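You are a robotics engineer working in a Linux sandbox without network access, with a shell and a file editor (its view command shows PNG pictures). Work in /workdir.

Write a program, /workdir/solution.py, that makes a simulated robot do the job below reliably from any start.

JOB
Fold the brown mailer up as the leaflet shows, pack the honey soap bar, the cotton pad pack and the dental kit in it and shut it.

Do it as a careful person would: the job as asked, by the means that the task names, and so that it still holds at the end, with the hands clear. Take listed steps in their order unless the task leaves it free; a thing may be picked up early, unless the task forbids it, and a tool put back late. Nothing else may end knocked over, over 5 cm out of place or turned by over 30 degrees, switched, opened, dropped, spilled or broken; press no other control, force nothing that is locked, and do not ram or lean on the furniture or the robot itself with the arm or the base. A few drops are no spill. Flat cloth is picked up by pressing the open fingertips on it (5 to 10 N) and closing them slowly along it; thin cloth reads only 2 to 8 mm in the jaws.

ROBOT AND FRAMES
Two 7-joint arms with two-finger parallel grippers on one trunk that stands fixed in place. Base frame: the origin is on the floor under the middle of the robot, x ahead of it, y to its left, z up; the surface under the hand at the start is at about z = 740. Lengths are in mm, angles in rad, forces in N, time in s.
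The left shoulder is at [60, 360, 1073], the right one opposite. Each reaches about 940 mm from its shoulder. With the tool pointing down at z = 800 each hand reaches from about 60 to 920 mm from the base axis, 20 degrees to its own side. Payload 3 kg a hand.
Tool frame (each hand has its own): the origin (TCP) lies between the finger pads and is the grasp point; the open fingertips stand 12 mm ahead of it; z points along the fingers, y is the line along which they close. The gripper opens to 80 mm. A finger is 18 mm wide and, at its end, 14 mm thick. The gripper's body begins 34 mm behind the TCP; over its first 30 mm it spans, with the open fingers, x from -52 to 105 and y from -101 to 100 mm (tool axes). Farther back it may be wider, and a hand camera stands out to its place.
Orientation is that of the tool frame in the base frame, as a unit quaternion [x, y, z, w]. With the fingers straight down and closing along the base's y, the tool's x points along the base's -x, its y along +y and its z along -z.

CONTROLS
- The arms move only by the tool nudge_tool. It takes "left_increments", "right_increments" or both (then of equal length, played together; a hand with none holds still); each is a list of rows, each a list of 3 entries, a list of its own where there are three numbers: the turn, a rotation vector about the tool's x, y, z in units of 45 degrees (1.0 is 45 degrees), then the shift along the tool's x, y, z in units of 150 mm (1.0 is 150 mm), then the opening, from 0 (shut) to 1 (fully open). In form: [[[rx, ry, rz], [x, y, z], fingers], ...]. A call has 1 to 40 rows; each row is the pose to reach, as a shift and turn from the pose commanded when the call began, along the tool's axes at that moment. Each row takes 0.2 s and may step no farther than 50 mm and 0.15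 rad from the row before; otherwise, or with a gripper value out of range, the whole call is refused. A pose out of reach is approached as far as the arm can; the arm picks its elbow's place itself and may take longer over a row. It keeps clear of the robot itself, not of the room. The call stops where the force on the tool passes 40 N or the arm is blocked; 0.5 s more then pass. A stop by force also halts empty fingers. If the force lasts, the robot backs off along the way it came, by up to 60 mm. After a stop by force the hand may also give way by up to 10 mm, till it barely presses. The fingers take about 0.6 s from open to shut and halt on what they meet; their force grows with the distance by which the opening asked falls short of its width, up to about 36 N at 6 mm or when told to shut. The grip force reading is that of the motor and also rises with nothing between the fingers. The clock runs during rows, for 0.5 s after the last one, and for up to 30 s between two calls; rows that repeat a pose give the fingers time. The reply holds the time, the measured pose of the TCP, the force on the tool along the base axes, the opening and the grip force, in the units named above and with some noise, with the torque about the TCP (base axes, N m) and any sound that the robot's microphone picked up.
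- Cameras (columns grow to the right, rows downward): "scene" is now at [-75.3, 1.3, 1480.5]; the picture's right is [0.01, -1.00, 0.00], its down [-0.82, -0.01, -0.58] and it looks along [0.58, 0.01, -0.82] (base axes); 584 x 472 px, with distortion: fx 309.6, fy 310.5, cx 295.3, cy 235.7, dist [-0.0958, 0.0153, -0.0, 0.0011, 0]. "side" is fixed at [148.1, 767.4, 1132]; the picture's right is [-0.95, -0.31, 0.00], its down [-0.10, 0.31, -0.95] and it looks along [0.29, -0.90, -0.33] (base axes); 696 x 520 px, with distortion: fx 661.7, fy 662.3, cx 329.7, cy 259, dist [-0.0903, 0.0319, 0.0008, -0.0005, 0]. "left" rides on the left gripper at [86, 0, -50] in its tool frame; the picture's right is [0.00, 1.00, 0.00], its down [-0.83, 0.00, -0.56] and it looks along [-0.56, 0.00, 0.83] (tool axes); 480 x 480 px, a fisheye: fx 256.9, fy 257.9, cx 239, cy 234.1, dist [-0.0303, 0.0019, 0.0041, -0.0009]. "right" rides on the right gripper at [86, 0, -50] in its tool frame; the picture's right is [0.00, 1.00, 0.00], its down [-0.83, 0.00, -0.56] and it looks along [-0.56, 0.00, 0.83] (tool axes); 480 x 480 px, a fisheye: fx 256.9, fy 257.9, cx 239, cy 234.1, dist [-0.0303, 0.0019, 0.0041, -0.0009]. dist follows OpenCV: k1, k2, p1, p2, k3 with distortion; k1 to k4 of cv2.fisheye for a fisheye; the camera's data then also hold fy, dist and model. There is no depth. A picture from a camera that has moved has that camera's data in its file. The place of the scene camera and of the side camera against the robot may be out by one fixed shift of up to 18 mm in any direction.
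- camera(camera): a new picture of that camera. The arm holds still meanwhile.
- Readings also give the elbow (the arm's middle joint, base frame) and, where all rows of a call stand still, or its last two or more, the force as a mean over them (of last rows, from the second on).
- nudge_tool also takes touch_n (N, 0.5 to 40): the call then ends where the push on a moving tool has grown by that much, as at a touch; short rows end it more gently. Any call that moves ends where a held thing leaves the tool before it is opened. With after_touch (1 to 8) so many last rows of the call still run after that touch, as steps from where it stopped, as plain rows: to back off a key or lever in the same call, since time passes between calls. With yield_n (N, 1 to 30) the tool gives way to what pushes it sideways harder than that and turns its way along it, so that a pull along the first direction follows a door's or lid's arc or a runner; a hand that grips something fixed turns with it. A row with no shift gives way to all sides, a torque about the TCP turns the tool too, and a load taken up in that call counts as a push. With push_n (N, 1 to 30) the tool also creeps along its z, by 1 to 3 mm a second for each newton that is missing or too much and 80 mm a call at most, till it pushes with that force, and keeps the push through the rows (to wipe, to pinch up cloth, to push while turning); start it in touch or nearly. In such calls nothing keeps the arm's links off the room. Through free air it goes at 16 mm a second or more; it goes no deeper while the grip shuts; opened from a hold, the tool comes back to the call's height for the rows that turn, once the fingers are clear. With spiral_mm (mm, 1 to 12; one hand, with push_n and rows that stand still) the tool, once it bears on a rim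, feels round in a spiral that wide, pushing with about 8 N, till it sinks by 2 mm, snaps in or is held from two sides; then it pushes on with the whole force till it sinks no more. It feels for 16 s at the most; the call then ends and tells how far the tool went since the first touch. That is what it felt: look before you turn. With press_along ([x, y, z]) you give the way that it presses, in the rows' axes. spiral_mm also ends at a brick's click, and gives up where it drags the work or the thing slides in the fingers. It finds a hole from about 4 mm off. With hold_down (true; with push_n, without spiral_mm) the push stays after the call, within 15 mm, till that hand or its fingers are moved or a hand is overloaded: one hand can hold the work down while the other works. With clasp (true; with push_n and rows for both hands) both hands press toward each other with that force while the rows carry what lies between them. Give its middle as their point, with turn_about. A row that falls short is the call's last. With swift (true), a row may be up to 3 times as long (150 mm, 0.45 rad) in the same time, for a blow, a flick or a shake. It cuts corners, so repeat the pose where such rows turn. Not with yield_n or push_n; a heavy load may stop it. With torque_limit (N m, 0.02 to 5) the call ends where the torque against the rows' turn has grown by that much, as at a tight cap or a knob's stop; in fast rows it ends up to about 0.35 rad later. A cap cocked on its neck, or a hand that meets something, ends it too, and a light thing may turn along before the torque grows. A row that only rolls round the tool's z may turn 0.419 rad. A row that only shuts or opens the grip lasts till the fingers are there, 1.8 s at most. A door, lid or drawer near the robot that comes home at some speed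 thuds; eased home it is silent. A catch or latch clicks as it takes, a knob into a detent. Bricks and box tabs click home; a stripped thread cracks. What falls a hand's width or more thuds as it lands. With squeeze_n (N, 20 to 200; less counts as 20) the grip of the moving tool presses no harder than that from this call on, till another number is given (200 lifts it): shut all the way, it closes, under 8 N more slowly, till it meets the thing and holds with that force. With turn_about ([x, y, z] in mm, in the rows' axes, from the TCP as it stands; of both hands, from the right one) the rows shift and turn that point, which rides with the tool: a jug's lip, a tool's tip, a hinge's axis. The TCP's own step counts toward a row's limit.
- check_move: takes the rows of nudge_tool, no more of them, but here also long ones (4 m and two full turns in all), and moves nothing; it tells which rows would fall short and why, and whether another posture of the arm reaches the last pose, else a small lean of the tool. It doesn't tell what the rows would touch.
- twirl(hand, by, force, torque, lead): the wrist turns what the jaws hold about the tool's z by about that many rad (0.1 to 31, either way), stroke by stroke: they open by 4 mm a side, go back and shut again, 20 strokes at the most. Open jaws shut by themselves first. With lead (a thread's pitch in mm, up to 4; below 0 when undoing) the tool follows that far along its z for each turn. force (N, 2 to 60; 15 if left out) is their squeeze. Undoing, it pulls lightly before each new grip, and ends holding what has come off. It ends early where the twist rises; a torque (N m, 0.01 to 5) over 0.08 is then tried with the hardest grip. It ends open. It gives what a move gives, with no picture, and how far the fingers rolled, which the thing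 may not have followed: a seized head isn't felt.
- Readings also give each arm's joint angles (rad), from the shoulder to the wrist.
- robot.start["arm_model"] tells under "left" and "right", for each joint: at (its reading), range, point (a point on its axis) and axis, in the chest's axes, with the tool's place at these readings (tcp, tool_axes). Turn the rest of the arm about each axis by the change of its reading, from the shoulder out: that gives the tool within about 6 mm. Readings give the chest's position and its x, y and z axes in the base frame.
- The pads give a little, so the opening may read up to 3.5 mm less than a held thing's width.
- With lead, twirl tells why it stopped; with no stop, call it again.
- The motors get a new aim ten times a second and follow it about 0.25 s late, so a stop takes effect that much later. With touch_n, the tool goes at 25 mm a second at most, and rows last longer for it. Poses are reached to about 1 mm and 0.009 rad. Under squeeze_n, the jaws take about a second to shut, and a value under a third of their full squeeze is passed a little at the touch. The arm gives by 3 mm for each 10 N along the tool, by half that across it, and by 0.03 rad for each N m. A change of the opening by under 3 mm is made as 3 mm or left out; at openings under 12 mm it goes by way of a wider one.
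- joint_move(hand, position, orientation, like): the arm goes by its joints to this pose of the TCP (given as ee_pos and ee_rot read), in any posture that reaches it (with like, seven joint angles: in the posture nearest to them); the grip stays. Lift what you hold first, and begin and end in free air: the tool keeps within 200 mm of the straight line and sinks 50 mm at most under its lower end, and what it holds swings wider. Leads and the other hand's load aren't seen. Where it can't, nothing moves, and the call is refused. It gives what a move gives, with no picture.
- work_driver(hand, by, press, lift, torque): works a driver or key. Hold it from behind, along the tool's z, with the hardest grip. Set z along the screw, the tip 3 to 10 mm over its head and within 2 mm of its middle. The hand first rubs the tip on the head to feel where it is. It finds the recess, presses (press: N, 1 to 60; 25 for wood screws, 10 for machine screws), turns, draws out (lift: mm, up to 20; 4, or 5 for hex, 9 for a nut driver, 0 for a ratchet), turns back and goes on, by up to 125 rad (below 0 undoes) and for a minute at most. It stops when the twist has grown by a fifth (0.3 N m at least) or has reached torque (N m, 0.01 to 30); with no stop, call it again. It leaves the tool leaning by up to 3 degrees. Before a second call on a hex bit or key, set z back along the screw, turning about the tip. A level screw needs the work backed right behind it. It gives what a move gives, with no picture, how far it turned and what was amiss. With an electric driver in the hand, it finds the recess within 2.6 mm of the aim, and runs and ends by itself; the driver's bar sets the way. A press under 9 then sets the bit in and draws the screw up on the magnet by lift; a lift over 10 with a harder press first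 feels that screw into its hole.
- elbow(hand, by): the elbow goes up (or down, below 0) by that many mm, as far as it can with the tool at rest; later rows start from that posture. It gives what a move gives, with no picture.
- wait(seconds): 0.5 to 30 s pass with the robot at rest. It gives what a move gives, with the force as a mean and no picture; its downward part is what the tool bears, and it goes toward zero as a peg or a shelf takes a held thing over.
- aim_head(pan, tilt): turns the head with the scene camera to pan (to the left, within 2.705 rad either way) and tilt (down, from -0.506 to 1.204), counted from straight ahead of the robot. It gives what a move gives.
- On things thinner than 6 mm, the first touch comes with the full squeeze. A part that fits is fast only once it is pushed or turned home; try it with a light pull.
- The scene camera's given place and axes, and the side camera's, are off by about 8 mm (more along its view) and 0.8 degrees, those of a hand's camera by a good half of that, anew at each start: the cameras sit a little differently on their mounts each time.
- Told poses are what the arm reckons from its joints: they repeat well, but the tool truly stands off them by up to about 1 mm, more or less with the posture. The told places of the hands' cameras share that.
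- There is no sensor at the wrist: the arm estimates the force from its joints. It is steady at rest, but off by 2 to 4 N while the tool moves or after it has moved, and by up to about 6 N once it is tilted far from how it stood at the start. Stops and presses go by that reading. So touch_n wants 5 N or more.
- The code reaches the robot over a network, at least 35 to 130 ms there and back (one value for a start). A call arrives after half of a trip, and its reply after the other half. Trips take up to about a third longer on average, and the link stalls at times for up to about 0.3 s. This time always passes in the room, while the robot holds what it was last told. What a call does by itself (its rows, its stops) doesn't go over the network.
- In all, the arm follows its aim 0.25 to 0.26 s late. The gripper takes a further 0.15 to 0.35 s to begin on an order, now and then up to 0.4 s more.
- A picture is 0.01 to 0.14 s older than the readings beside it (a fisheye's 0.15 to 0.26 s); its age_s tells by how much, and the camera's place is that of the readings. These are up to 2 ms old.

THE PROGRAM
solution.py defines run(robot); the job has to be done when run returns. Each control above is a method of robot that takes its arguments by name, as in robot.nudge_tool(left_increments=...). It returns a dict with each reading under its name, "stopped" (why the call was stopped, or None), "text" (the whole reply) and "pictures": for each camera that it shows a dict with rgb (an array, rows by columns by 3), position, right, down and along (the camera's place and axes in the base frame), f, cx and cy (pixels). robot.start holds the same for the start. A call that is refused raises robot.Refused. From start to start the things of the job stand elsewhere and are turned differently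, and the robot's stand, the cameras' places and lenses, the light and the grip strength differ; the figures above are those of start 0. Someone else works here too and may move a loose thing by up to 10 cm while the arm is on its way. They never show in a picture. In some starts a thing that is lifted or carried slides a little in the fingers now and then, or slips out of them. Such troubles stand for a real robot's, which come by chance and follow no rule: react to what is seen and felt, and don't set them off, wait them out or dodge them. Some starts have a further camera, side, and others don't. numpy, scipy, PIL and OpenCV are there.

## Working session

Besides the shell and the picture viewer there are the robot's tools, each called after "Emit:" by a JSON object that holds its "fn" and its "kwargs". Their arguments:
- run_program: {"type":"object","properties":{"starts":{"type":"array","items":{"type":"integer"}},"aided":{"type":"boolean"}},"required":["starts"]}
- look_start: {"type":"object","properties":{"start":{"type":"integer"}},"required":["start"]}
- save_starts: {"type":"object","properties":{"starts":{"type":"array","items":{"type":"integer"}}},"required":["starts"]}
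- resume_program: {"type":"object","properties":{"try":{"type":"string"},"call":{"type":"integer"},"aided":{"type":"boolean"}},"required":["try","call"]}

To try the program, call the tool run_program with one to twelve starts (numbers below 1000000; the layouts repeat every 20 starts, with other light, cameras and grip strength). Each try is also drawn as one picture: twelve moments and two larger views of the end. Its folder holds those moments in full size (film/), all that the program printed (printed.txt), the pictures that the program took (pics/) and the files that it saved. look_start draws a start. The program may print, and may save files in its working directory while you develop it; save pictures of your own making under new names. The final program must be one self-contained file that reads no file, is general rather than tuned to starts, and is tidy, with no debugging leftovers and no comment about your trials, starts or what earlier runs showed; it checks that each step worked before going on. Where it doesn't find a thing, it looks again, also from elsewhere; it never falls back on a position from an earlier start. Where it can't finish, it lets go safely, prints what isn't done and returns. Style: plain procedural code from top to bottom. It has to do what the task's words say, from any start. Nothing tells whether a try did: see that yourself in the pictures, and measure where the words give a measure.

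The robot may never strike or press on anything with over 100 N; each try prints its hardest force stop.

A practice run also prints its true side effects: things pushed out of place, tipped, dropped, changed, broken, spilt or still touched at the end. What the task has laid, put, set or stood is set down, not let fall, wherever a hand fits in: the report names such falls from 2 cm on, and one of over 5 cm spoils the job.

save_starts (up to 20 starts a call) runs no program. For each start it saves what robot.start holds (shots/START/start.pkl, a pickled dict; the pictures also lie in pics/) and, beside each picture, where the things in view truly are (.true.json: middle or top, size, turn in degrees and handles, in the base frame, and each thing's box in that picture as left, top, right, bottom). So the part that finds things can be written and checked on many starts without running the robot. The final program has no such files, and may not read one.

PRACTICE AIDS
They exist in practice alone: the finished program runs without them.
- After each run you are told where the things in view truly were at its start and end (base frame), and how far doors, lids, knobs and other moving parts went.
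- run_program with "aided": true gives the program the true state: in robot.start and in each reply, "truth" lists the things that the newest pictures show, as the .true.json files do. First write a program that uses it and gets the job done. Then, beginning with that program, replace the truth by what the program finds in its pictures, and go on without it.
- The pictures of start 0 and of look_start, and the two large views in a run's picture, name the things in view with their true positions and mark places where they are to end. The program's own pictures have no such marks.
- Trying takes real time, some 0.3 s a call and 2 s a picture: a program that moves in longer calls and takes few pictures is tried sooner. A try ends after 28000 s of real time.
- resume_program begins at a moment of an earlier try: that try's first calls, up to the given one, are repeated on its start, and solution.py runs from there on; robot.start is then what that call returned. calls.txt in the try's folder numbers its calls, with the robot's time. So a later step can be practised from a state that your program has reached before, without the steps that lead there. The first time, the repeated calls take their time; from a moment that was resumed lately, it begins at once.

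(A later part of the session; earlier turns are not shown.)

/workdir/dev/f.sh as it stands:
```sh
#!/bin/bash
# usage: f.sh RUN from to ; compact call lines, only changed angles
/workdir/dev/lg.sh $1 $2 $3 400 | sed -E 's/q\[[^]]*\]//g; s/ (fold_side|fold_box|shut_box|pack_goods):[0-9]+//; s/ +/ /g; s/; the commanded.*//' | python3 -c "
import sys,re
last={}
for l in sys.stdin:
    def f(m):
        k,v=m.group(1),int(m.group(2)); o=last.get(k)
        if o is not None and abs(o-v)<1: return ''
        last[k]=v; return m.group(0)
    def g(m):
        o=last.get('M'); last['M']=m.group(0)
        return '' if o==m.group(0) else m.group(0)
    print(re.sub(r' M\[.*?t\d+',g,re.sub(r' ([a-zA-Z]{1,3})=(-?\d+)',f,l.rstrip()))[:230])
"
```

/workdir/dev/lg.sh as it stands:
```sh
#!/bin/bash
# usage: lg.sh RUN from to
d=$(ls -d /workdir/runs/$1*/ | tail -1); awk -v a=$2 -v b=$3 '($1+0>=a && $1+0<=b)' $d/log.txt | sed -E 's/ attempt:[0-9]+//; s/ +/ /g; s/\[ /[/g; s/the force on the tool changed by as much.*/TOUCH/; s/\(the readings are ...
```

```bash
cd /workdir; ls; dev/f.sh 080_start87 36 60
```

```text
__pycache__
dev
pics
runs
shots
solution.py
start0
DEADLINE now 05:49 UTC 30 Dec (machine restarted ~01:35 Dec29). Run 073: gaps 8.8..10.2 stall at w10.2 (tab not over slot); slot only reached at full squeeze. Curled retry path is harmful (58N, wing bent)
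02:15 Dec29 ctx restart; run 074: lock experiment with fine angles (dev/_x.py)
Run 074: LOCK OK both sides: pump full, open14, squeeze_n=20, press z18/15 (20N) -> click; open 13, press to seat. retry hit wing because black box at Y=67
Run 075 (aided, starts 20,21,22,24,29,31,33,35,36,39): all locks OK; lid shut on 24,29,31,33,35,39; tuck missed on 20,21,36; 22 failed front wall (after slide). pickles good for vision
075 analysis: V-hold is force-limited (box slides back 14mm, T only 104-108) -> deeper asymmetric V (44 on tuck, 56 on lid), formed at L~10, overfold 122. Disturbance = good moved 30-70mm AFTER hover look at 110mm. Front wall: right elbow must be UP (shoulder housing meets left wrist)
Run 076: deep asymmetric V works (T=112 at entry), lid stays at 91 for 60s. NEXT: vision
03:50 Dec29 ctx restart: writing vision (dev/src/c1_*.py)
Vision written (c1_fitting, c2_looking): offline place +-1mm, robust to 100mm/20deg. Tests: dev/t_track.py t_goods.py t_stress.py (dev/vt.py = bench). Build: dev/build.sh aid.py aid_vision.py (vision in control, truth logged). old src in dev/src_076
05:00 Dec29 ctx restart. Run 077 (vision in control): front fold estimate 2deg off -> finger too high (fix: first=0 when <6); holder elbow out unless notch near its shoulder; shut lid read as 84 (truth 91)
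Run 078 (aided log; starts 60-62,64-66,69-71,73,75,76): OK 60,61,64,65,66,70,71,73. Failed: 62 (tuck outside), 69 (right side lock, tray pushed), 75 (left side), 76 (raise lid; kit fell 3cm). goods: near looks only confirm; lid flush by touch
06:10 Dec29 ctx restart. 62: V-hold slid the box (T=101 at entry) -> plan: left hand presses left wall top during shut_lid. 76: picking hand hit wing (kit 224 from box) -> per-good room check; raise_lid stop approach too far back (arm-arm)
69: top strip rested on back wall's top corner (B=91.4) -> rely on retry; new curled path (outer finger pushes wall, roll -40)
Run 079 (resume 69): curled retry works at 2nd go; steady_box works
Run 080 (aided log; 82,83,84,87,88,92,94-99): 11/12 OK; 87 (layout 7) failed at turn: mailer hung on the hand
39 t86 settle:298 F=71 M[586, -199, 742] y142 t0
40 t88 turn_mailer:969
41 t93 take_wall:830 turn_mailer:970 |r [30 -64 36] F[1 2 -2] w56
42 t95 take_wall:831 turn_mailer:970 |r [30 -64 38] F[0 2 2] w2.4 F=80 M[587, -199, 742] y142 t0
43 t96 take_wall:834 turn_mailer:970 |r [30 -59 38] F[4 1 4] w2.4 F=89 M[587, -198, 742] y142 t0
44 t102 drag:853 turn_mailer:971 |r [28 -57 38] F[-3 -2 9] w2.4 F=90 M[450, -238, 741] y-87 t0
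45 t106 release_wall:843 turn_mailer:972 |r [29 -76 113] F[0 0 -2] w56 F=72 M[458, -237, 807] y-86 t14
46 t109 views_from:611 look:620 look:1656 F=57 M[498, -474, 935] y-111 t42
50 t114 views_from:611 look:620 look:1656 F=53 M[518, -389, 967] y-71 t51
54 t120 views_from:611 look:620 look:1656 M[500, -614, 950] y-141 t46
```

```bash
cd /workdir; cat dev/src/e_steps.py
```

```text
# ---------------------------------------------------------------- holding the mailer by its front wall

def wall_grip(hand, along=70., lean=20., side=None):
    return {'hand': hand, 'along': along, 'lean': lean, 'side': side or SIDE[hand]}


def pinch(grip, fold=90., opening=0., up=46., about=(0, 0, 0), turn=np.eye(3), shift=(0, 0, 0)):
    """The pose of a pinch on the front wall, with the whole mailer turned about a point and shifted."""
    (c, s), (upright, aslant) = cos_sin(fold), cos_sin(grip['lean'])
    along_wall, out = np.array([0, -c, s]), grip['side'] * X
    point = grip['along'] * out + (0, -WALL_Y, HALF) + up * along_wall
    axes = axes_from(-upright * along_wall - aslant * out, out)
    return at(about + turn @ (point - about) + shift, turn @ axes, opening, (0, 0, 0))


def grasp_fold():
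    return float(np.clip(S['fold']['front'] + 9, 78, 90))


def take_wall(grip):
    hand, fold = grip['hand'], grasp_fold()
    above = pinch(grip, fold, 56, up=115)
    move({hand: [(above[0] + 60 * Z, *above[1:]), above, pinch(grip, fold, 56)]})
    move({hand: [pinch(grip, fold)] * 4}, squeeze_n=200)
    if not 1.5 < width(hand) < 6:
        raise Stopped('the front wall is not between the fingers')
    move({hand: [pinch(grip, angle) for angle in between([fold, 90], 3)]})


def press_wall(grip, depth, fold=90.):
    move({grip['hand']: [pinch(grip, fold, shift=(0, 0, -depth))] * 3})


def release_wall(grip):
    fold = grasp_fold()
    move({grip['hand']: [pinch(grip, angle) for angle in between([90, fold], 2)]
          + [pinch(grip, fold, opening) for opening in (20, 40, 56, 56, 56)] + [pinch(grip, fold, 56, up=125)]})


def drag(grip, goal, outline):
    """Slide the mailer by its front wall to a new place, round whatever stands in the way."""
    way = []
    for place in route(S['place'], goal, outline):
        S['place'] = place
        way.append(pinch(grip))
    move({grip['hand']: way}, step=15)


def move_mailer(stage, trial):
    grip = wall_grip('left', 40, 10)
    take_wall(grip)
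    drag(grip, best_place(stage), OPEN_OUTLINE if stage == 'sides' else BOX_OUTLINE)
    release_wall(grip)


# ---------------------------------------------------------------- front and back wall

def folding_hand():
    return 'right' if -45 < wrap(S['place'][2]) < 100 else 'left'


def slide_needed():
    """The least shift of the flat mailer that brings its thumb notch within reach and onto the table."""
    shifts = np.array([(x, y, 0.) for x in range(-100, 101, 10) for y in range(-100, 101, 10)])
    places = S['place'] + shifts
    notch, camera = np.moveaxis(spread(places, [(0, -135), (0, -250)]), 1, 0)
    reach = np.linalg.norm(notch - SHOULDER[folding_hand()], axis=1)
    elbow_room = np.linalg.norm(camera - SHOULDER[OTHER[folding_hand()]], axis=1)
    cost = (np.linalg.norm(shifts, axis=1) / 10 + np.maximum(reach - 750, 0) / 2 + np.maximum(130 - elbow_room, 0) / 2
            + shortfall('inside', places, [(-60, -115), (60, -115)], 0)
            + shortfall('inside', places, [(0, 55)], 70) + shortfall('clear', places, FLAT_OUTLINE, 3))
    return shifts[np.argmin(cost)]


def slide_flat(trial):
    """Press on the flat mailer and stroke it along; it follows the fingertips about half way."""
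    shift = slide_needed()
    hand = min(HANDS, key=lambda h: np.linalg.norm(S['place'][:2] - SHOULDER[h]))
    axes = mailer_frame()[1].T @ parked(hand)[1]
    stroke = mailer_frame()[1].T @ shift * min(2., 90 / np.linalg.norm(shift))
    start = np.array([0, 50, 0]) - stroke / 4
    move({hand: [at(start + 90 * Z, axes, 80), at(start + 10 * Z, axes, 80)]})
    touch_down(hand, 12)
    move({hand: shifted(hand, stroke)}, step=2.5, push_n=6)
    S['aim'][hand] = (*measured(hand), 80.)
    move({hand: shifted(hand, 60 * Z)}, step=8)


def feel_table(trial):
    """Touch the mailer's floor to learn the table's height as the folding hand reckons it."""
    hand, upright = folding_hand(), leaning(-Y)
    move({hand: [at((0, -45, 120), upright, 0), at((0, -45, 9), upright, 0)]})
    touch_down(hand, 14)
    S['table'], S['touched'] = tip_height(hand) - 2 * HALF - 0.4, S['place']
    move({hand: shifted(hand, 60 * Z)}, step=15)


def pry_front_wall(hand, across, first):
    """Push the shut fingers into the thumb notch and lift the wall's edge by friction."""
    radius = WALL_HEIGHT + 3

    def on_edge(angle):
        point = rx(-angle) @ (0, -radius, 0.7 - HALF) + (across, -WALL_Y, HALF)
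        return at(point, leaning(-Y, np.interp(angle, (20, 50), (0, 8))), 0, FLANK)

    move({hand: on_edge(first)}, step=3)
    radius -= 6
    for _ in range(5):
        move({hand: [on_edge(first)] * 3}, step=1.2)
        missing = 3.5 + give(hand)[1]
        if missing < 0.4:
            break
        radius -= min(1.2 * missing, 2.5)
    move({hand: [on_edge(angle) for angle in between([first, first + 12], 3)]}, step=2)
    move({hand: [on_edge(angle) for angle in between([first + 12, 56], 18)]}, step=5)


def fold_front_wall(trial):
    folder = folding_hand()
    holder = OTHER[folder]
    upright, across, first = leaning(-Y), (2., 4., 0., 3.)[trial], S['fold']['front']

    def behind_wall(angle, gap=0.):
        axes = leaning(-Y, np.interp(angle, (75, 118), (10, 25)))
        edge = rx(-angle) @ (0, -WALL_HEIGHT, -HALF) + (0, -WALL_Y, HALF)
        past = axes[:, 2] if angle < 65 else rx(-angle) @ Y
        return at(edge + 10 * past - gap * Y, axes, 0, FLANK)

    # Held out, the holder's elbow is out of the folding wrist's way, but its shoulder takes more room.
    room = np.linalg.norm(at((0, -135, 0), upright, 0)[0][:2] - SHOULDER[holder])
    settle(holder, bool(room > 270) != (trial == 3))
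    if first < 15:
        move({folder: [at((0, -100, 120), upright, 0), at((across, -139, 40), upright, 0),
                       at((across, -139, 12), upright, 0)]})
    brace = leaning(rz(-np.clip(wrap(S['place'][2]) + 75, 0, 25) * (holder == 'right')) @ Y, 30)
    move({holder: [at((0, 27, 150), brace, 70), at((0, 27, 14), brace, 70)]})
    hold_down(holder, 18, (0, 3))
    if first < 15:
        pry_front_wall(folder, across, 0 if first < 6 else first - 2)
        first = 22
        move({folder: [shifted(folder, (0, -28, 0)), behind_wall(first, 8)]})
    else:
        move({folder: [at((0, -135, 100), leaning(-Y, 10), 0), behind_wall(first, 12)]})
    move({folder: [behind_wall(angle) for angle in between([first, 122], 20)]})
    wait(8)
    move({folder: [behind_wall(angle) for angle in range(120, 55, -10)]
          + [behind_wall(55, 12), at((0, -115, 95), leaning(-Y, 8), 0)]})
    move({holder: [shifted(holder, (0, 20, 130)), parked(holder)]})


def turn_mailer(trial):
    """Bring a mailer that lies far round into the working place."""
    goal = best_place('swing')
    turn = wrap(goal[2] - S['place'][2])

    def strain(grip):
        bearing = wrap(S['place'][2] + (90 - 90 * grip['side']), WRIST_MIDDLE[grip['hand']])
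        twist = max(abs(bearing + share * turn - WRIST_MIDDLE[grip['hand']]) for share in (0, 1))
        return np.linalg.norm(pinch(grip)[0][:2] - SHOULDER[grip['hand']]) + 20 * max(twist - 125, 0)

    grip = min((wall_grip(hand, 30, 0, side) for hand in HANDS for side in (-1, 1)), key=strain)
    move({OTHER[grip['hand']]: shifted(OTHER[grip['hand']], (0, 0, 60))})
    take_wall(grip)
    drag(grip, goal, WALLED_OUTLINE)
    release_wall(grip)


def fold_back_wall(trial):
    """Hold the back wall on the table and swing the floor over it, which creases the wall past upright."""
    grip, brace = wall_grip('left'), ry(14) @ leaning(Y, 26)
    hinge = np.array([0, WALL_Y, HALF])

    def swung(angle, squeeze):
        return pinch(grip, max(90, angle - 38) - angle, about=hinge, turn=rx(-angle), shift=squeeze * rx(-angle) @ Y)

    take_wall(grip)
    drag(grip, best_place('swing'), WALLED_OUTLINE)
    move({'right': [at((120, 108, 150), brace, 0), at((65, 108, 40), brace, 0), at((65, 108, 16), brace, 0)]})
    hold_down('right', 20)
    try:
        move({'left': [swung(angle, np.clip((angle - 60) / 15, 0, 2)) for angle in range(3, 109, 3)]})
        move({'right': [shifted('right', (0, 5, 12)), shifted('right', (20, 25, 30)),
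                        at((290, 150, 80), leaning(Y, 20), 0)]})
        move({'left': [swung(angle, 2) for angle in between([108, 141], 12)]})
        wait(10)
    finally:
        reached = min(range(0, 142, 3), key=lambda a: np.linalg.norm(swung(a, 0)[0] - measured('left')[0]))
        move({'left': [swung(angle, -2 * (70 < angle < 110)) for angle in between([reached, 0], 30)]})
    # The swing has bent the front wall outward, so it is creased once more.
    move({'left': [pinch(grip, angle) for angle in between([90, 118], 8)], 'right': shifted('right', (0, 0, 20))})
    wait(8)
    move({'left': [pinch(grip, angle) for angle in between([118, 90], 5)]})
    move({'right': at((330, 60, 220), outward('right', 0), 80)})
    drag(grip, best_place('sides'), OPEN_OUTLINE)
    release_wall(grip)


# ---------------------------------------------------------------- ears and side walls

def inner_finger(hand, x, y, z, lean=0., opening=80., roll=0., depth=7.):
    """Fingers that close across the mailer, with the tip of the one nearer its middle at this point."""
    s = SIDE[hand]
    return at((s * x, y, z), outward(hand, 90, lean, roll), opening, (0, s * (opening / 2 + depth), 12))


def fold_front_ear(hand):
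    move({hand: [inner_finger(hand, 160, -90, 130), inner_finger(hand, 134, -85, 32)]})
    move({hand: [inner_finger(hand, x, y, 32) for x, y in ((134, -45), (125, -30), (105, -28), (75, -28), (65, -30))]},
         step=10)
    wait(5)
    move({hand: [inner_finger(hand, 90, -28, 32), inner_finger(hand, 135, -28, 32), inner_finger(hand, 180, 0, 110)]},
         step=20)


def start_back_ear(hand):
    """Turn the ear forward between the fingers, under the lid's wing; a mere push would bring the wall along."""
    s, tilt = SIDE[hand], rx(90 - S['fold']['back']).T

    def on_ear(angle, opening=None, gap=0., back=0.):
        opening = opening or np.interp(angle, (15, 60), (50, 14))
        turn = tilt @ rz(-s * angle)
        point = (s * 95, WALL_Y, HALF) + turn @ (s * 40, HALF + gap, 42)
        return at(point, turn @ outward(hand, 0, 37), opening, (0, -s * opening / 2, back))

    first = S['fold'][hand + ' back ear']
    outside = on_ear(first, 70, 10, 50)
    move({hand: [(outside[0] + mailer_frame()[1] @ (s * 60, -20, 50), *outside[1:]), outside, on_ear(first, 70, 10)]},
         step=30)
    move({hand: [on_ear(first, 60, 5)] + [on_ear(angle) for angle in between([first, 88], 20)]})
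    wait(3)
    move({hand: [on_ear(angle, 14 + (88 - angle)) for angle in between([88, 52], 6)]
          + [on_ear(52, 50, 10), on_ear(52, 50, 10, 70)]}, step=20)


def fold_back_ear(hand):
    wall = WALL_Y - 5 + 48 / np.tan(np.radians(S['fold']['back']))
    if S['fold'][hand + ' back ear'] < 35:
        start_back_ear(hand)
    move({hand: [inner_finger(hand, 182, wall - 10, 95, 22), inner_finger(hand, 168, wall - 4, 36, 22)]})
    sweep = ((146, 5), (135, 16), (120, 29), (100, 34), (75, 31), (60, 25))
    move({hand: [inner_finger(hand, x, wall - ahead, 36, 22) for x, ahead in sweep]}, step=10)
    wait(7)
    move({hand: [inner_finger(hand, 90, wall - 35, 36, 22), inner_finger(hand, 135, wall - 35, 36, 22),
                 inner_finger(hand, 180, 10, 110, 10)]}, step=20)


def ears_folded(hand):
    return min(S['fold'][f'{hand} {end} ear'] for end in ('front', 'back')) > 72


def fold_ears(hand, trial):
    grip = wall_grip(OTHER[hand])
    take_wall(grip)
    press_wall(grip, 6)
    if S['fold'][hand + ' front ear'] <= 72:
        fold_front_ear(hand)
    if S['fold'][hand + ' back ear'] <= 72:
        fold_back_ear(hand)
    release_wall(grip)


def crease_side(hand, trial):
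    """Roll the mailer onto its side flap, which then stands off the table."""
    grip, s = wall_grip(hand, 60, -10), SIDE[hand]

    def rolled(angle):
        return pinch(grip, about=np.array([s * SIDE_X, 0, HALF]), turn=ry(s * angle),
                     shift=(0, 0, -2 * np.clip((angle - 30) / 20, 0, 1)))

    take_wall(grip)
    move({hand: [rolled(angle) for angle in between([0, 60], 20)]})
    wait(5)
    move({hand: [rolled(angle) for angle in between([60, 0], 12)]})
    release_wall(grip)


def clamp_ears(hand):
    """Draw the back wall upright with the palm on its ear, then pinch the tips of both ears together."""
    s, axes = SIDE[hand], outward(hand, 90)

    def on_ear(back, lift, opening=40.):
        point = rx(back) @ (0, 54.2, 40.5) + (s * 100, WALL_Y - 17, HALF + lift)
        return at(point, axes, opening, (0, 0, PALM))

    first = np.interp(S['fold']['back'], (40, 76, 86), (36, 72, 90))
    move({hand: [at((s * 200, -10, 130), axes, 40), on_ear(first, 60), on_ear(first, 6)]})
    move({hand: [on_ear(first, -3.5)] * 2}, step=2)
    move({hand: [on_ear(back, -3.5) for back in between([first, 91], 10)]}, step=3)
    move({hand: [on_ear(90, -5, 0)] * 5}, squeeze_n=200)
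    if not 1.5 < width(hand) < 9:
        raise Stopped('the ears are not between the fingers')


def release_ears(hand):
    s = SIDE[hand]
    move({hand: [shifted(hand, (0, 0, 5), opening) for opening in (15, 30, 40, 40, 40)]
          + [shifted(hand, (0, 0, 20), 40), shifted(hand, (s * 50, 0, 85), 40)]})


def roll_side(hand):
    """Lift the flat side flap by its edge and fold it over the ears with the back of a finger."""
    def finger(x, z, opening=80., roll=-15.):
        return inner_finger(hand, x, -8, z, 0, opening, roll, 13)

    def under_edge(angle, gap=0.):
        (c, s), share = cos_sin(angle), np.clip((angle - 40) / 25, 0, 1)
        below = np.interp(angle, (25, 50, 88), (15, 13, 26))
        return finger(SIDE_X + 134 * c + gap, HALF + 134 * s - below, 50 + 30 * share, -8 - 7 * share)

    first = min(S['fold'][hand + ' wall'] - 4, 50)
    move({hand: [finger(270, 170, 50, -8), under_edge(first, 25), under_edge(first, 1)]})
    move({hand: [under_edge(angle) for angle in between([first, 52], 5)]}, step=10)
    if move({hand: [under_edge(angle) for angle in between([52, 88], 7)]}, step=10, touch_n=14):
        raise Stopped('the side flap has caught on something')
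    if width(OTHER[hand]) < 1.5:
        raise Stopped('the mailer has slipped out of the other hand')
    move({hand: [finger(x, z) for x, z in ((80, 102), (66, 95), (56, 84), (56, 30))]}, step=5)
    move({hand: [finger(62, 28, 60), finger(68, 27, 40), finger(70, 27, 28), finger(70, 27, 28)]}, step=4)


def curl_side(hand):
    """Stand up a side flap that is curled already: one finger pushes its outer wall, the other its inner wall."""
    def fingers(x, z, opening=70., roll=-40.):
        return at((SIDE[hand] * x, -8, z), outward(hand, 90, 0, roll), opening, (0, -SIDE[hand] * opening / 2, 12))

    move({hand: [fingers(220, 140), fingers(170, 34)]})
    keys = ((102, 45), (102, 35, 52, -28), (104, 26, 42, -22), (109, 22, 30, -15))
    if move({hand: [fingers(*key) for key in keys]}, step=5, touch_n=16):
        raise Stopped('the side flap has caught on something')


def astride_side(hand, forward, z, opening, roll=0.):
    """Forward of the middle, the hand passes the other one while that holds the ears opposite."""
    return at((SIDE[hand] * 95, -8 - 20 * forward, z + 2.5 * forward), outward(hand, 90, 8 * forward, roll), opening)


def curled(hand):
    return S['fold'][hand + ' top'] + S['fold'][hand + ' inner'] > 50


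def raise_side(hand, forward):
    """Get the fingers astride the double wall, rolling it up first unless it already stands."""
    if not curled(hand):
        roll_side(hand)
    elif S['fold'][hand + ' wall'] < 80:
        curl_side(hand)
    else:
        move({hand: [astride_side(hand, forward, z, 56, -15) for z in (170, 90)]})
        move({hand: astride_side(hand, forward, 27, 56, -15)}, step=8)


def lock_side(hand, forward, clicks):
    """Close on the double wall till its tabs stand over their slots, and press on its top till they click."""
    astride = partial(astride_side, hand, forward)
    move({hand: [astride(25, 28, -15), astride(25, 24)]}, step=4)
    for attempt in range(4):
        if attempt:
            # The top crease is bent home with the inner wall slack, since its spring may keep the tabs out.
            move({hand: [astride(25, 34)] * 4 + [astride(13, 34)] * 4 + [astride(25, 34), astride(25, 24)]}, step=2)
        for _ in range(7):
            move({hand: [astride(25, 0)] * 5}, squeeze_n=200)
            if width(hand) < 12:
                break
            # The pad grips the inner wall's edge; opening a little lets it slide down.
            move({hand: [astride(25, width(hand) + 5)] * 3})
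        move({hand: [astride(25, 14)] * 4})
        move({hand: [astride(25, 0)] * 7}, squeeze_n=20)
        move({hand: [astride(18, 0)] * 3 + [astride(15, 0)] * 3 + [astride(22, 0)] * 2}, step=1.5)
        move({hand: [astride(23, 13)] * 4})
        move({hand: [astride(16, 13)] * 3 + [astride(25, 13)]}, step=2)
        if S['clicks'] > clicks:
            S['locked'].add(hand)
            break
    move({hand: [astride(25, 14)] + [astride(26, 48)] * 3 + [astride(45, 48, -10), astride(110, 48, -10)]})


def side_locked(hand):
    return hand in S['locked'] and S['fold'][hand + ' wall'] > 84


def fold_side(hand, trial):
    holder, clicks = OTHER[hand], S['clicks']
    if holder in S['locked']:
        grip = wall_grip(holder, 60)
        take_wall(grip)
        press_wall(grip, 6, 89)
        raise_side(hand, False)
        release_wall(grip)
        park(holder)
        lock_side(hand, False, clicks)
    else:
        grip = wall_grip(hand, 70, 0 if curled(hand) else 15)
        take_wall(grip)
        press_wall(grip, 3, 91)
        clamp_ears(holder)
        release_wall(grip)
        raise_side(hand, True)
        lock_side(hand, True, clicks)
        release_ears(holder)


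# ---------------------------------------------------------------- lid, wings and tuck flap

def tuck_pinch(hand, across, lid, tilt, opening, up=33., lean=0.):
    """A pinch on the tuck flap, which then points `tilt` forward from the vertical."""
    point = lid_edge(lid) + across * X + up * (rx(tilt) @ Z)
    return at(point, rx(tilt) @ outward(hand, 0, lean), opening, (0, 0, 0))


def take_tuck(hand, across, lid, tilt, lean=0.):
    move({hand: [tuck_pinch(hand, across + 50 * SIDE[hand], lid, tilt, 70, 120, lean),
                 tuck_pinch(hand, across, lid, tilt, 70, 90, lean), tuck_pinch(hand, across, lid, tilt, 70, lean=lean)]})
    set_fingers(hand, 0, 5, squeeze_n=200)
    if not 1.5 < width(hand) < 6:
        raise Stopped('the tuck flap is not between the fingers')


def release_tuck(hand):
    position, axes, _ = S['aim'][hand]
    move({hand: [(position, axes, opening) for opening in (30, 70, 70, 70)] + [(position - 75 * axes[:, 2], axes, 70)]})


def bend_lid_back(trial):
    """Bend the lid back, out of the way of the packing hand; that also creases the tuck flap."""
    grip = wall_grip('left', 60)
    lid, tilt = S['fold']['lid'], S['fold']['lid'] + S['fold']['tuck']
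    take_wall(grip)
    drag(grip, best_place('packing'), BOX_OUTLINE)
    press_wall(grip, 5, 89)
    take_tuck('right', 45, lid, tilt)
    move({'right': [tuck_pinch('right', 45, *key, 0) for key in between([(lid, tilt), (-76, 16)], 20)]})
    wait(8)
    move({'right': [tuck_pinch('right', 45, *key, 0) for key in between([(-76, 16), (-43, 10)], 7)]})
    release_tuck('right')
    release_wall(grip)


def fold_wing(hand, trial):
    """One hand holds the lid by its tuck flap, the other sweeps the wing round with a finger."""
    holder, s, lid = OTHER[hand], SIDE[hand], S['fold']['lid']

    def finger(x, y, swivel=0., z=128.):
        point = LID_HINGE + rx(lid) @ ((s * x, y, z) - LID_HINGE)
        return at(point, rx(lid) @ outward(hand, swivel, 78), 80, (0, -s * 40, 12))

    sweep = [(125, 58), (120, 40), (107, 24), (89, 14, 3), (68, 13, 6), (55, 24, 6), (53, 27.5 + 3 * trial, 6)]
    take_tuck(holder, s * 52, lid, -4, 5)
    move({hand: [finger(260, 60, 0, 240), finger(200, 85), finger(127, 80)]})
    move({hand: [finger(*key) for key in sweep]}, step=6)
    wait(8)
    move({hand: [finger(*key) for key in sweep[-2:2:-1]] + [finger(130, 5), finger(230, 5)]}, step=15)
    release_tuck(holder)
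    move({hand: finger(270, 30, 0, 230), holder: shifted(holder, (-s * 90, 0, 20))})


def raise_lid(trial):
    """Crease the tuck flap with the palm and bring the lid forward, while the left hand stops the box."""
    lid, tuck = S['fold']['lid'], S['fold']['tuck']
    ceiling = lid_edge(0)[2] + 3

    def stop(y, z):
        return at((0, y, z), outward('left', 90, 38), 70, FLANK)

    def palm(point, ahead, tilt):
        """The palm on a point that lies `ahead` of the rear finger."""
        return at(point, rx(tilt) @ outward('right'), 80, (0, ahead - 40, PALM))

    def cupped(angle):
        if angle < 0:
            return palm(lid_edge(angle) + 3 * Z, HALF, min(0, (angle + 10) / 5))
        behind = (ceiling - 46 - LID_HINGE[2]) * np.tan(np.radians(angle))
        return palm((0, WALL_Y - behind, ceiling), HALF, 0)

    tip = lid_edge(lid) + TUCK_LENGTH * (rx(lid + tuck) @ Z)
    flat = lid_edge(-30) + TUCK_LENGTH * (rx(86) @ Z)
    move({'right': [palm(tip + 70 * Z, 60, -15), palm(tip + 10 * Z, 60, -15)],
          'left': [stop(-85, 160), stop(-85, 50), stop(-61, 45)]})
    move({'right': [palm(tip + share * (flat - tip) + HALF * Z, 60, 11 * share - 15) for share in (0.2, 0.5, 0.8, 1)]},
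         step=4)
    wait(8)
    move({'right': [cupped(angle) for angle in between([-30, 26], 20)]}, step=6)
    wait(8)
    move({'right': [cupped(angle) for angle in between([26, 0], 6)]}, step=8)
    move({'right': [shifted('right', (0, 4, 12)), shifted('right', (0, 8, 90))],
          'left': [stop(-85, 50), stop(-95, 150)]}, step=15)


def steady_box():
    """Press on the outer edge of the left wall, clear of the wing that comes down inside it."""
    def on_rim(out, up):
        return at((-SIDE_X - 3 - out, 0, WALL_HEIGHT + up), outward('left', 0, 40), 64)

    move({'left': [on_rim(70, 80), on_rim(0, 30), on_rim(0, 7)]})
    touch_down('left', 14)
    move({'left': [shifted('left', (0, 0, -3))] * 3})


def shut_lid(trial):
    """Hold lid and tuck flap as a V between the fingertips and swing them in till the flap is behind the wall.

    The flap's spring would push the light box away, so the left hand steadies the box meanwhile.
    """
    lid, tuck = S['fold']['lid'], S['fold']['tuck']

    def on_tuck(lid, tuck, tilt, opening, gap=0.):
        point = lid_edge(lid) + rx(lid + tuck) @ (0, HALF + gap, 44)
        return at(point, rx(tilt) @ outward('right'), opening, (0, opening / 2, 12))

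    def on_lid(lid, tilt, opening):
        point = LID_HINGE + rx(lid) @ (0, HALF, LID_LENGTH - 56)
        return at(point, rx(tilt) @ outward('right'), opening, (0, -opening / 2, 12))

    def vee(lid, tuck):
        _, y, z = (0, HALF, -56) - rx(tuck) @ (0, HALF, 44)
        return lid, tuck, lid + np.degrees(np.arctan2(z, y)), np.hypot(y, z)

    def swing(*keys, **options):
        return move({'right': [on_tuck(*key) for key in between(keys, 5)], 'left': steadying}, **options)

    tilt, start = lid + tuck - 104, min(lid + 6, 46)
    steady_box()
    steadying, halfway = S['aim']['left'], vee((start + 52) / 2, 119)
    move({'right': [on_tuck(lid, tuck, -10, 80, 80), on_tuck(lid, tuck, tilt, 80, 40), on_tuck(lid, tuck, tilt, 80, 6)]})
    swing((lid, tuck, tilt, 80), (start + 3, max(tuck, 90), start - 42, 80), step=6)
    swing((start + 3, max(tuck, 90), start - 42, 80), (*vee(start, 108)[:3], 74), step=6)
    swing((*vee(start, 108)[:3], 74), vee(start, 112), step=6)
    for crease in (122, 134, 146):
        swing(vee(start, 112), vee(start, crease), step=6)
        wait(5)
        swing(vee(start, crease), halfway, vee(52, 119), step=8)
        if not swing(vee(52, 119), vee(62, 119), step=4, touch_n=7):
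            break
        swing(vee(54, 119), halfway, vee(start, 112), step=8)
    else:
        raise Stopped('the tuck flap meets the front wall')
    move({'left': [shifted('left', (0, 0, 10)), shifted('left', (-70, 0, 80))]}, step=20)
    for keys in ([(62, *vee(62, 119)[2:]), (65, 14, 60)], [(65, 14, 60), (68, 10, 70), (70, 8, 80)]):
        move({'right': [on_lid(*key) for key in between(keys, 3)]}, step=4)
    move({'right': [on_lid(angle, 8, 80) for angle in between([70, 88], 9)]}, step=2, touch_n=14)
    move({'right': [shifted('right', (0, 0, 12)), shifted('right', (0, 0, 90))]}, step=10)


def press_lid(trial):
    """Press on the lid's front edge; the fingertips' height tells whether it lies flush."""
    axes = outward('right', 90)
    move({'right': [at((0, -42, 160), axes, 60), at((0, -42, lid_edge(S['fold']['lid'])[2] + 10), axes, 60)]})
    move({'right': at((0, -42, LID_HINGE[2] - 5 - 3 * trial), axes, 60)}, step=1.5, touch_n=12 + 6 * trial)
    wait(8)
    S['pressed'] = tip_height('right') < S['table'] + LID_HINGE[2] + HALF
    move({'right': [shifted('right', (0, 0, 12)), shifted('right', (0, 0, 90))]}, step=10)
```

```bash
cd /workdir; ls runs/080_start87 runs/080_start87/film; sed -n 36,60p runs/080_start87/calls.txt | cut -c1-260; dev/f.sh 077_start27 38 52; dev/f.sh 080_start92 38 52; grep -n "" runs/080_start87/log.txt | sed -n '1,3p' | cut -c1-400
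```

```text
runs/080_start87:
calls.txt
film
film.png
log.txt
look01.pkl
look02.pkl
look03.pkl
look04.pkl
pics
printed.txt
solution.py

runs/080_start87/film:
00_0s.png
01_11s.png
02_25s.png
03_31s.png
04_44s.png
05_57s.png
06_77s.png
07_86s.png
08_102s.png
09_109s.png
10_120s.png
11_121s.png
36 79.9 s camera
37 79.9 s camera
38 80.1 s camera
39 86.3 s joint_move
40 88.0 s nudge_tool
41 92.9 s nudge_tool
42 94.7 s nudge_tool
43 95.9 s nudge_tool
44 102.0 s nudge_tool
45 106.5 s nudge_tool
46 108.8 s nudge_tool
47 108.9 s camera
48 109.0 s camera
49 109.0 s camera
50 114.3 s nudge_tool
51 114.3 s camera
52 114.4 s camera
53 114.5 s camera
54 120.4 s nudge_tool
55 120.5 s camera
56 120.6 s camera
57 120.6 s camera
38 t85 take_wall:819 turn_mailer:957 |r [29 -65 34] F[1 0 0] w55 F=71 M[587, -199, 741] y142 t0
39 t87 take_wall:820 turn_mailer:957 |r [30 -65 35] F[-1 -1 3] w2.9 F=79 M[586, -201, 742] y142 t0
40 t89 take_wall:823 turn_mailer:957 |r [30 -58 36] F[2 -1 4] w2.9 F=90 M[586, -200, 742] y142 t0
41 t95 drag:842 turn_mailer:958 |r [30 -57 36] F[1 -1 0] w2.9 M[441, -240, 742] y-86 t0
42 t99 release_wall:832 turn_mailer:959 |r [30 -79 112] F[0 0 0] w56 F=71 M[441, -239, 742] y-86 t0
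43 t101 views_from:606 look:615 look:1614
47 t106 settle:293
48 t109 take_wall:819 fold_back_wall:970 |l [-65 -64 36] F[1 0 1] w56
49 t112 take_wall:820 fold_back_wall:970 |l [-65 -64 38] F[2 -1 3] w2.9 F=80
50 t113 take_wall:823 fold_back_wall:970 |l [-65 -58 38] F[1 -2 6] w2.9 F=89
51 t116 drag:842 fold_back_wall:971 |l [-65 -58 38] F[1 -2 6] w2.9 F=90
52 t121 fold_back_wall:972 |l [-65 -58 38] F[2 -2 5] w2.9 |r [65 108 16] F[1 0 0] w0.0 M[440, -239, 742] y-86 t0
39 t84 settle:298 F=71 M[475, -120, 741] y143 t0
40 t86 turn_mailer:969
41 t91 take_wall:830 turn_mailer:970 |r [30 -64 35] F[1 -1 1] w58
42 t93 take_wall:831 turn_mailer:970 |r [30 -64 37] F[2 -3 3] w2.7 F=80 M[475, -120, 742] y143 t0
43 t94 take_wall:834 turn_mailer:970 |r [30 -58 37] F[1 -1 4] w2.7 F=90
44 t103 drag:853 turn_mailer:971 |r [29 -57 37] F[-1 -1 4] w2.7 M[420, -119, 742] y-86 t0
45 t107 release_wall:843 turn_mailer:972 |r [29 -76 114] F[-1 1 -1] w56 F=71 M[421, -119, 742] y-86 t0
46 t109 views_from:611 look:620 look:1656
50 t116 settle:298
51 t119 settle:298
52 t122 take_wall:830 fold_back_wall:983 |l [-67 -64 35] F[1 2 1] w56
1:1 t3 survey:644 survey:1665 run:1517  M[587, -199, 741] y142 t0 
2:3 t7 survey:657 survey:1665 run:1517  M[587, -199, 741] y142 t0 
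3:6 t11 survey:657 survey:1665 run:1517 |l [  0 160 118] F[-1  1  1] w80 q[ 0.4 -0.3  0.8 -1.3] |r [   0 -160  118] F[-2  0 -1] w80 q[-0.1  0.   0.5 -2.4]  M[587, -199, 741] y142 t0 
```

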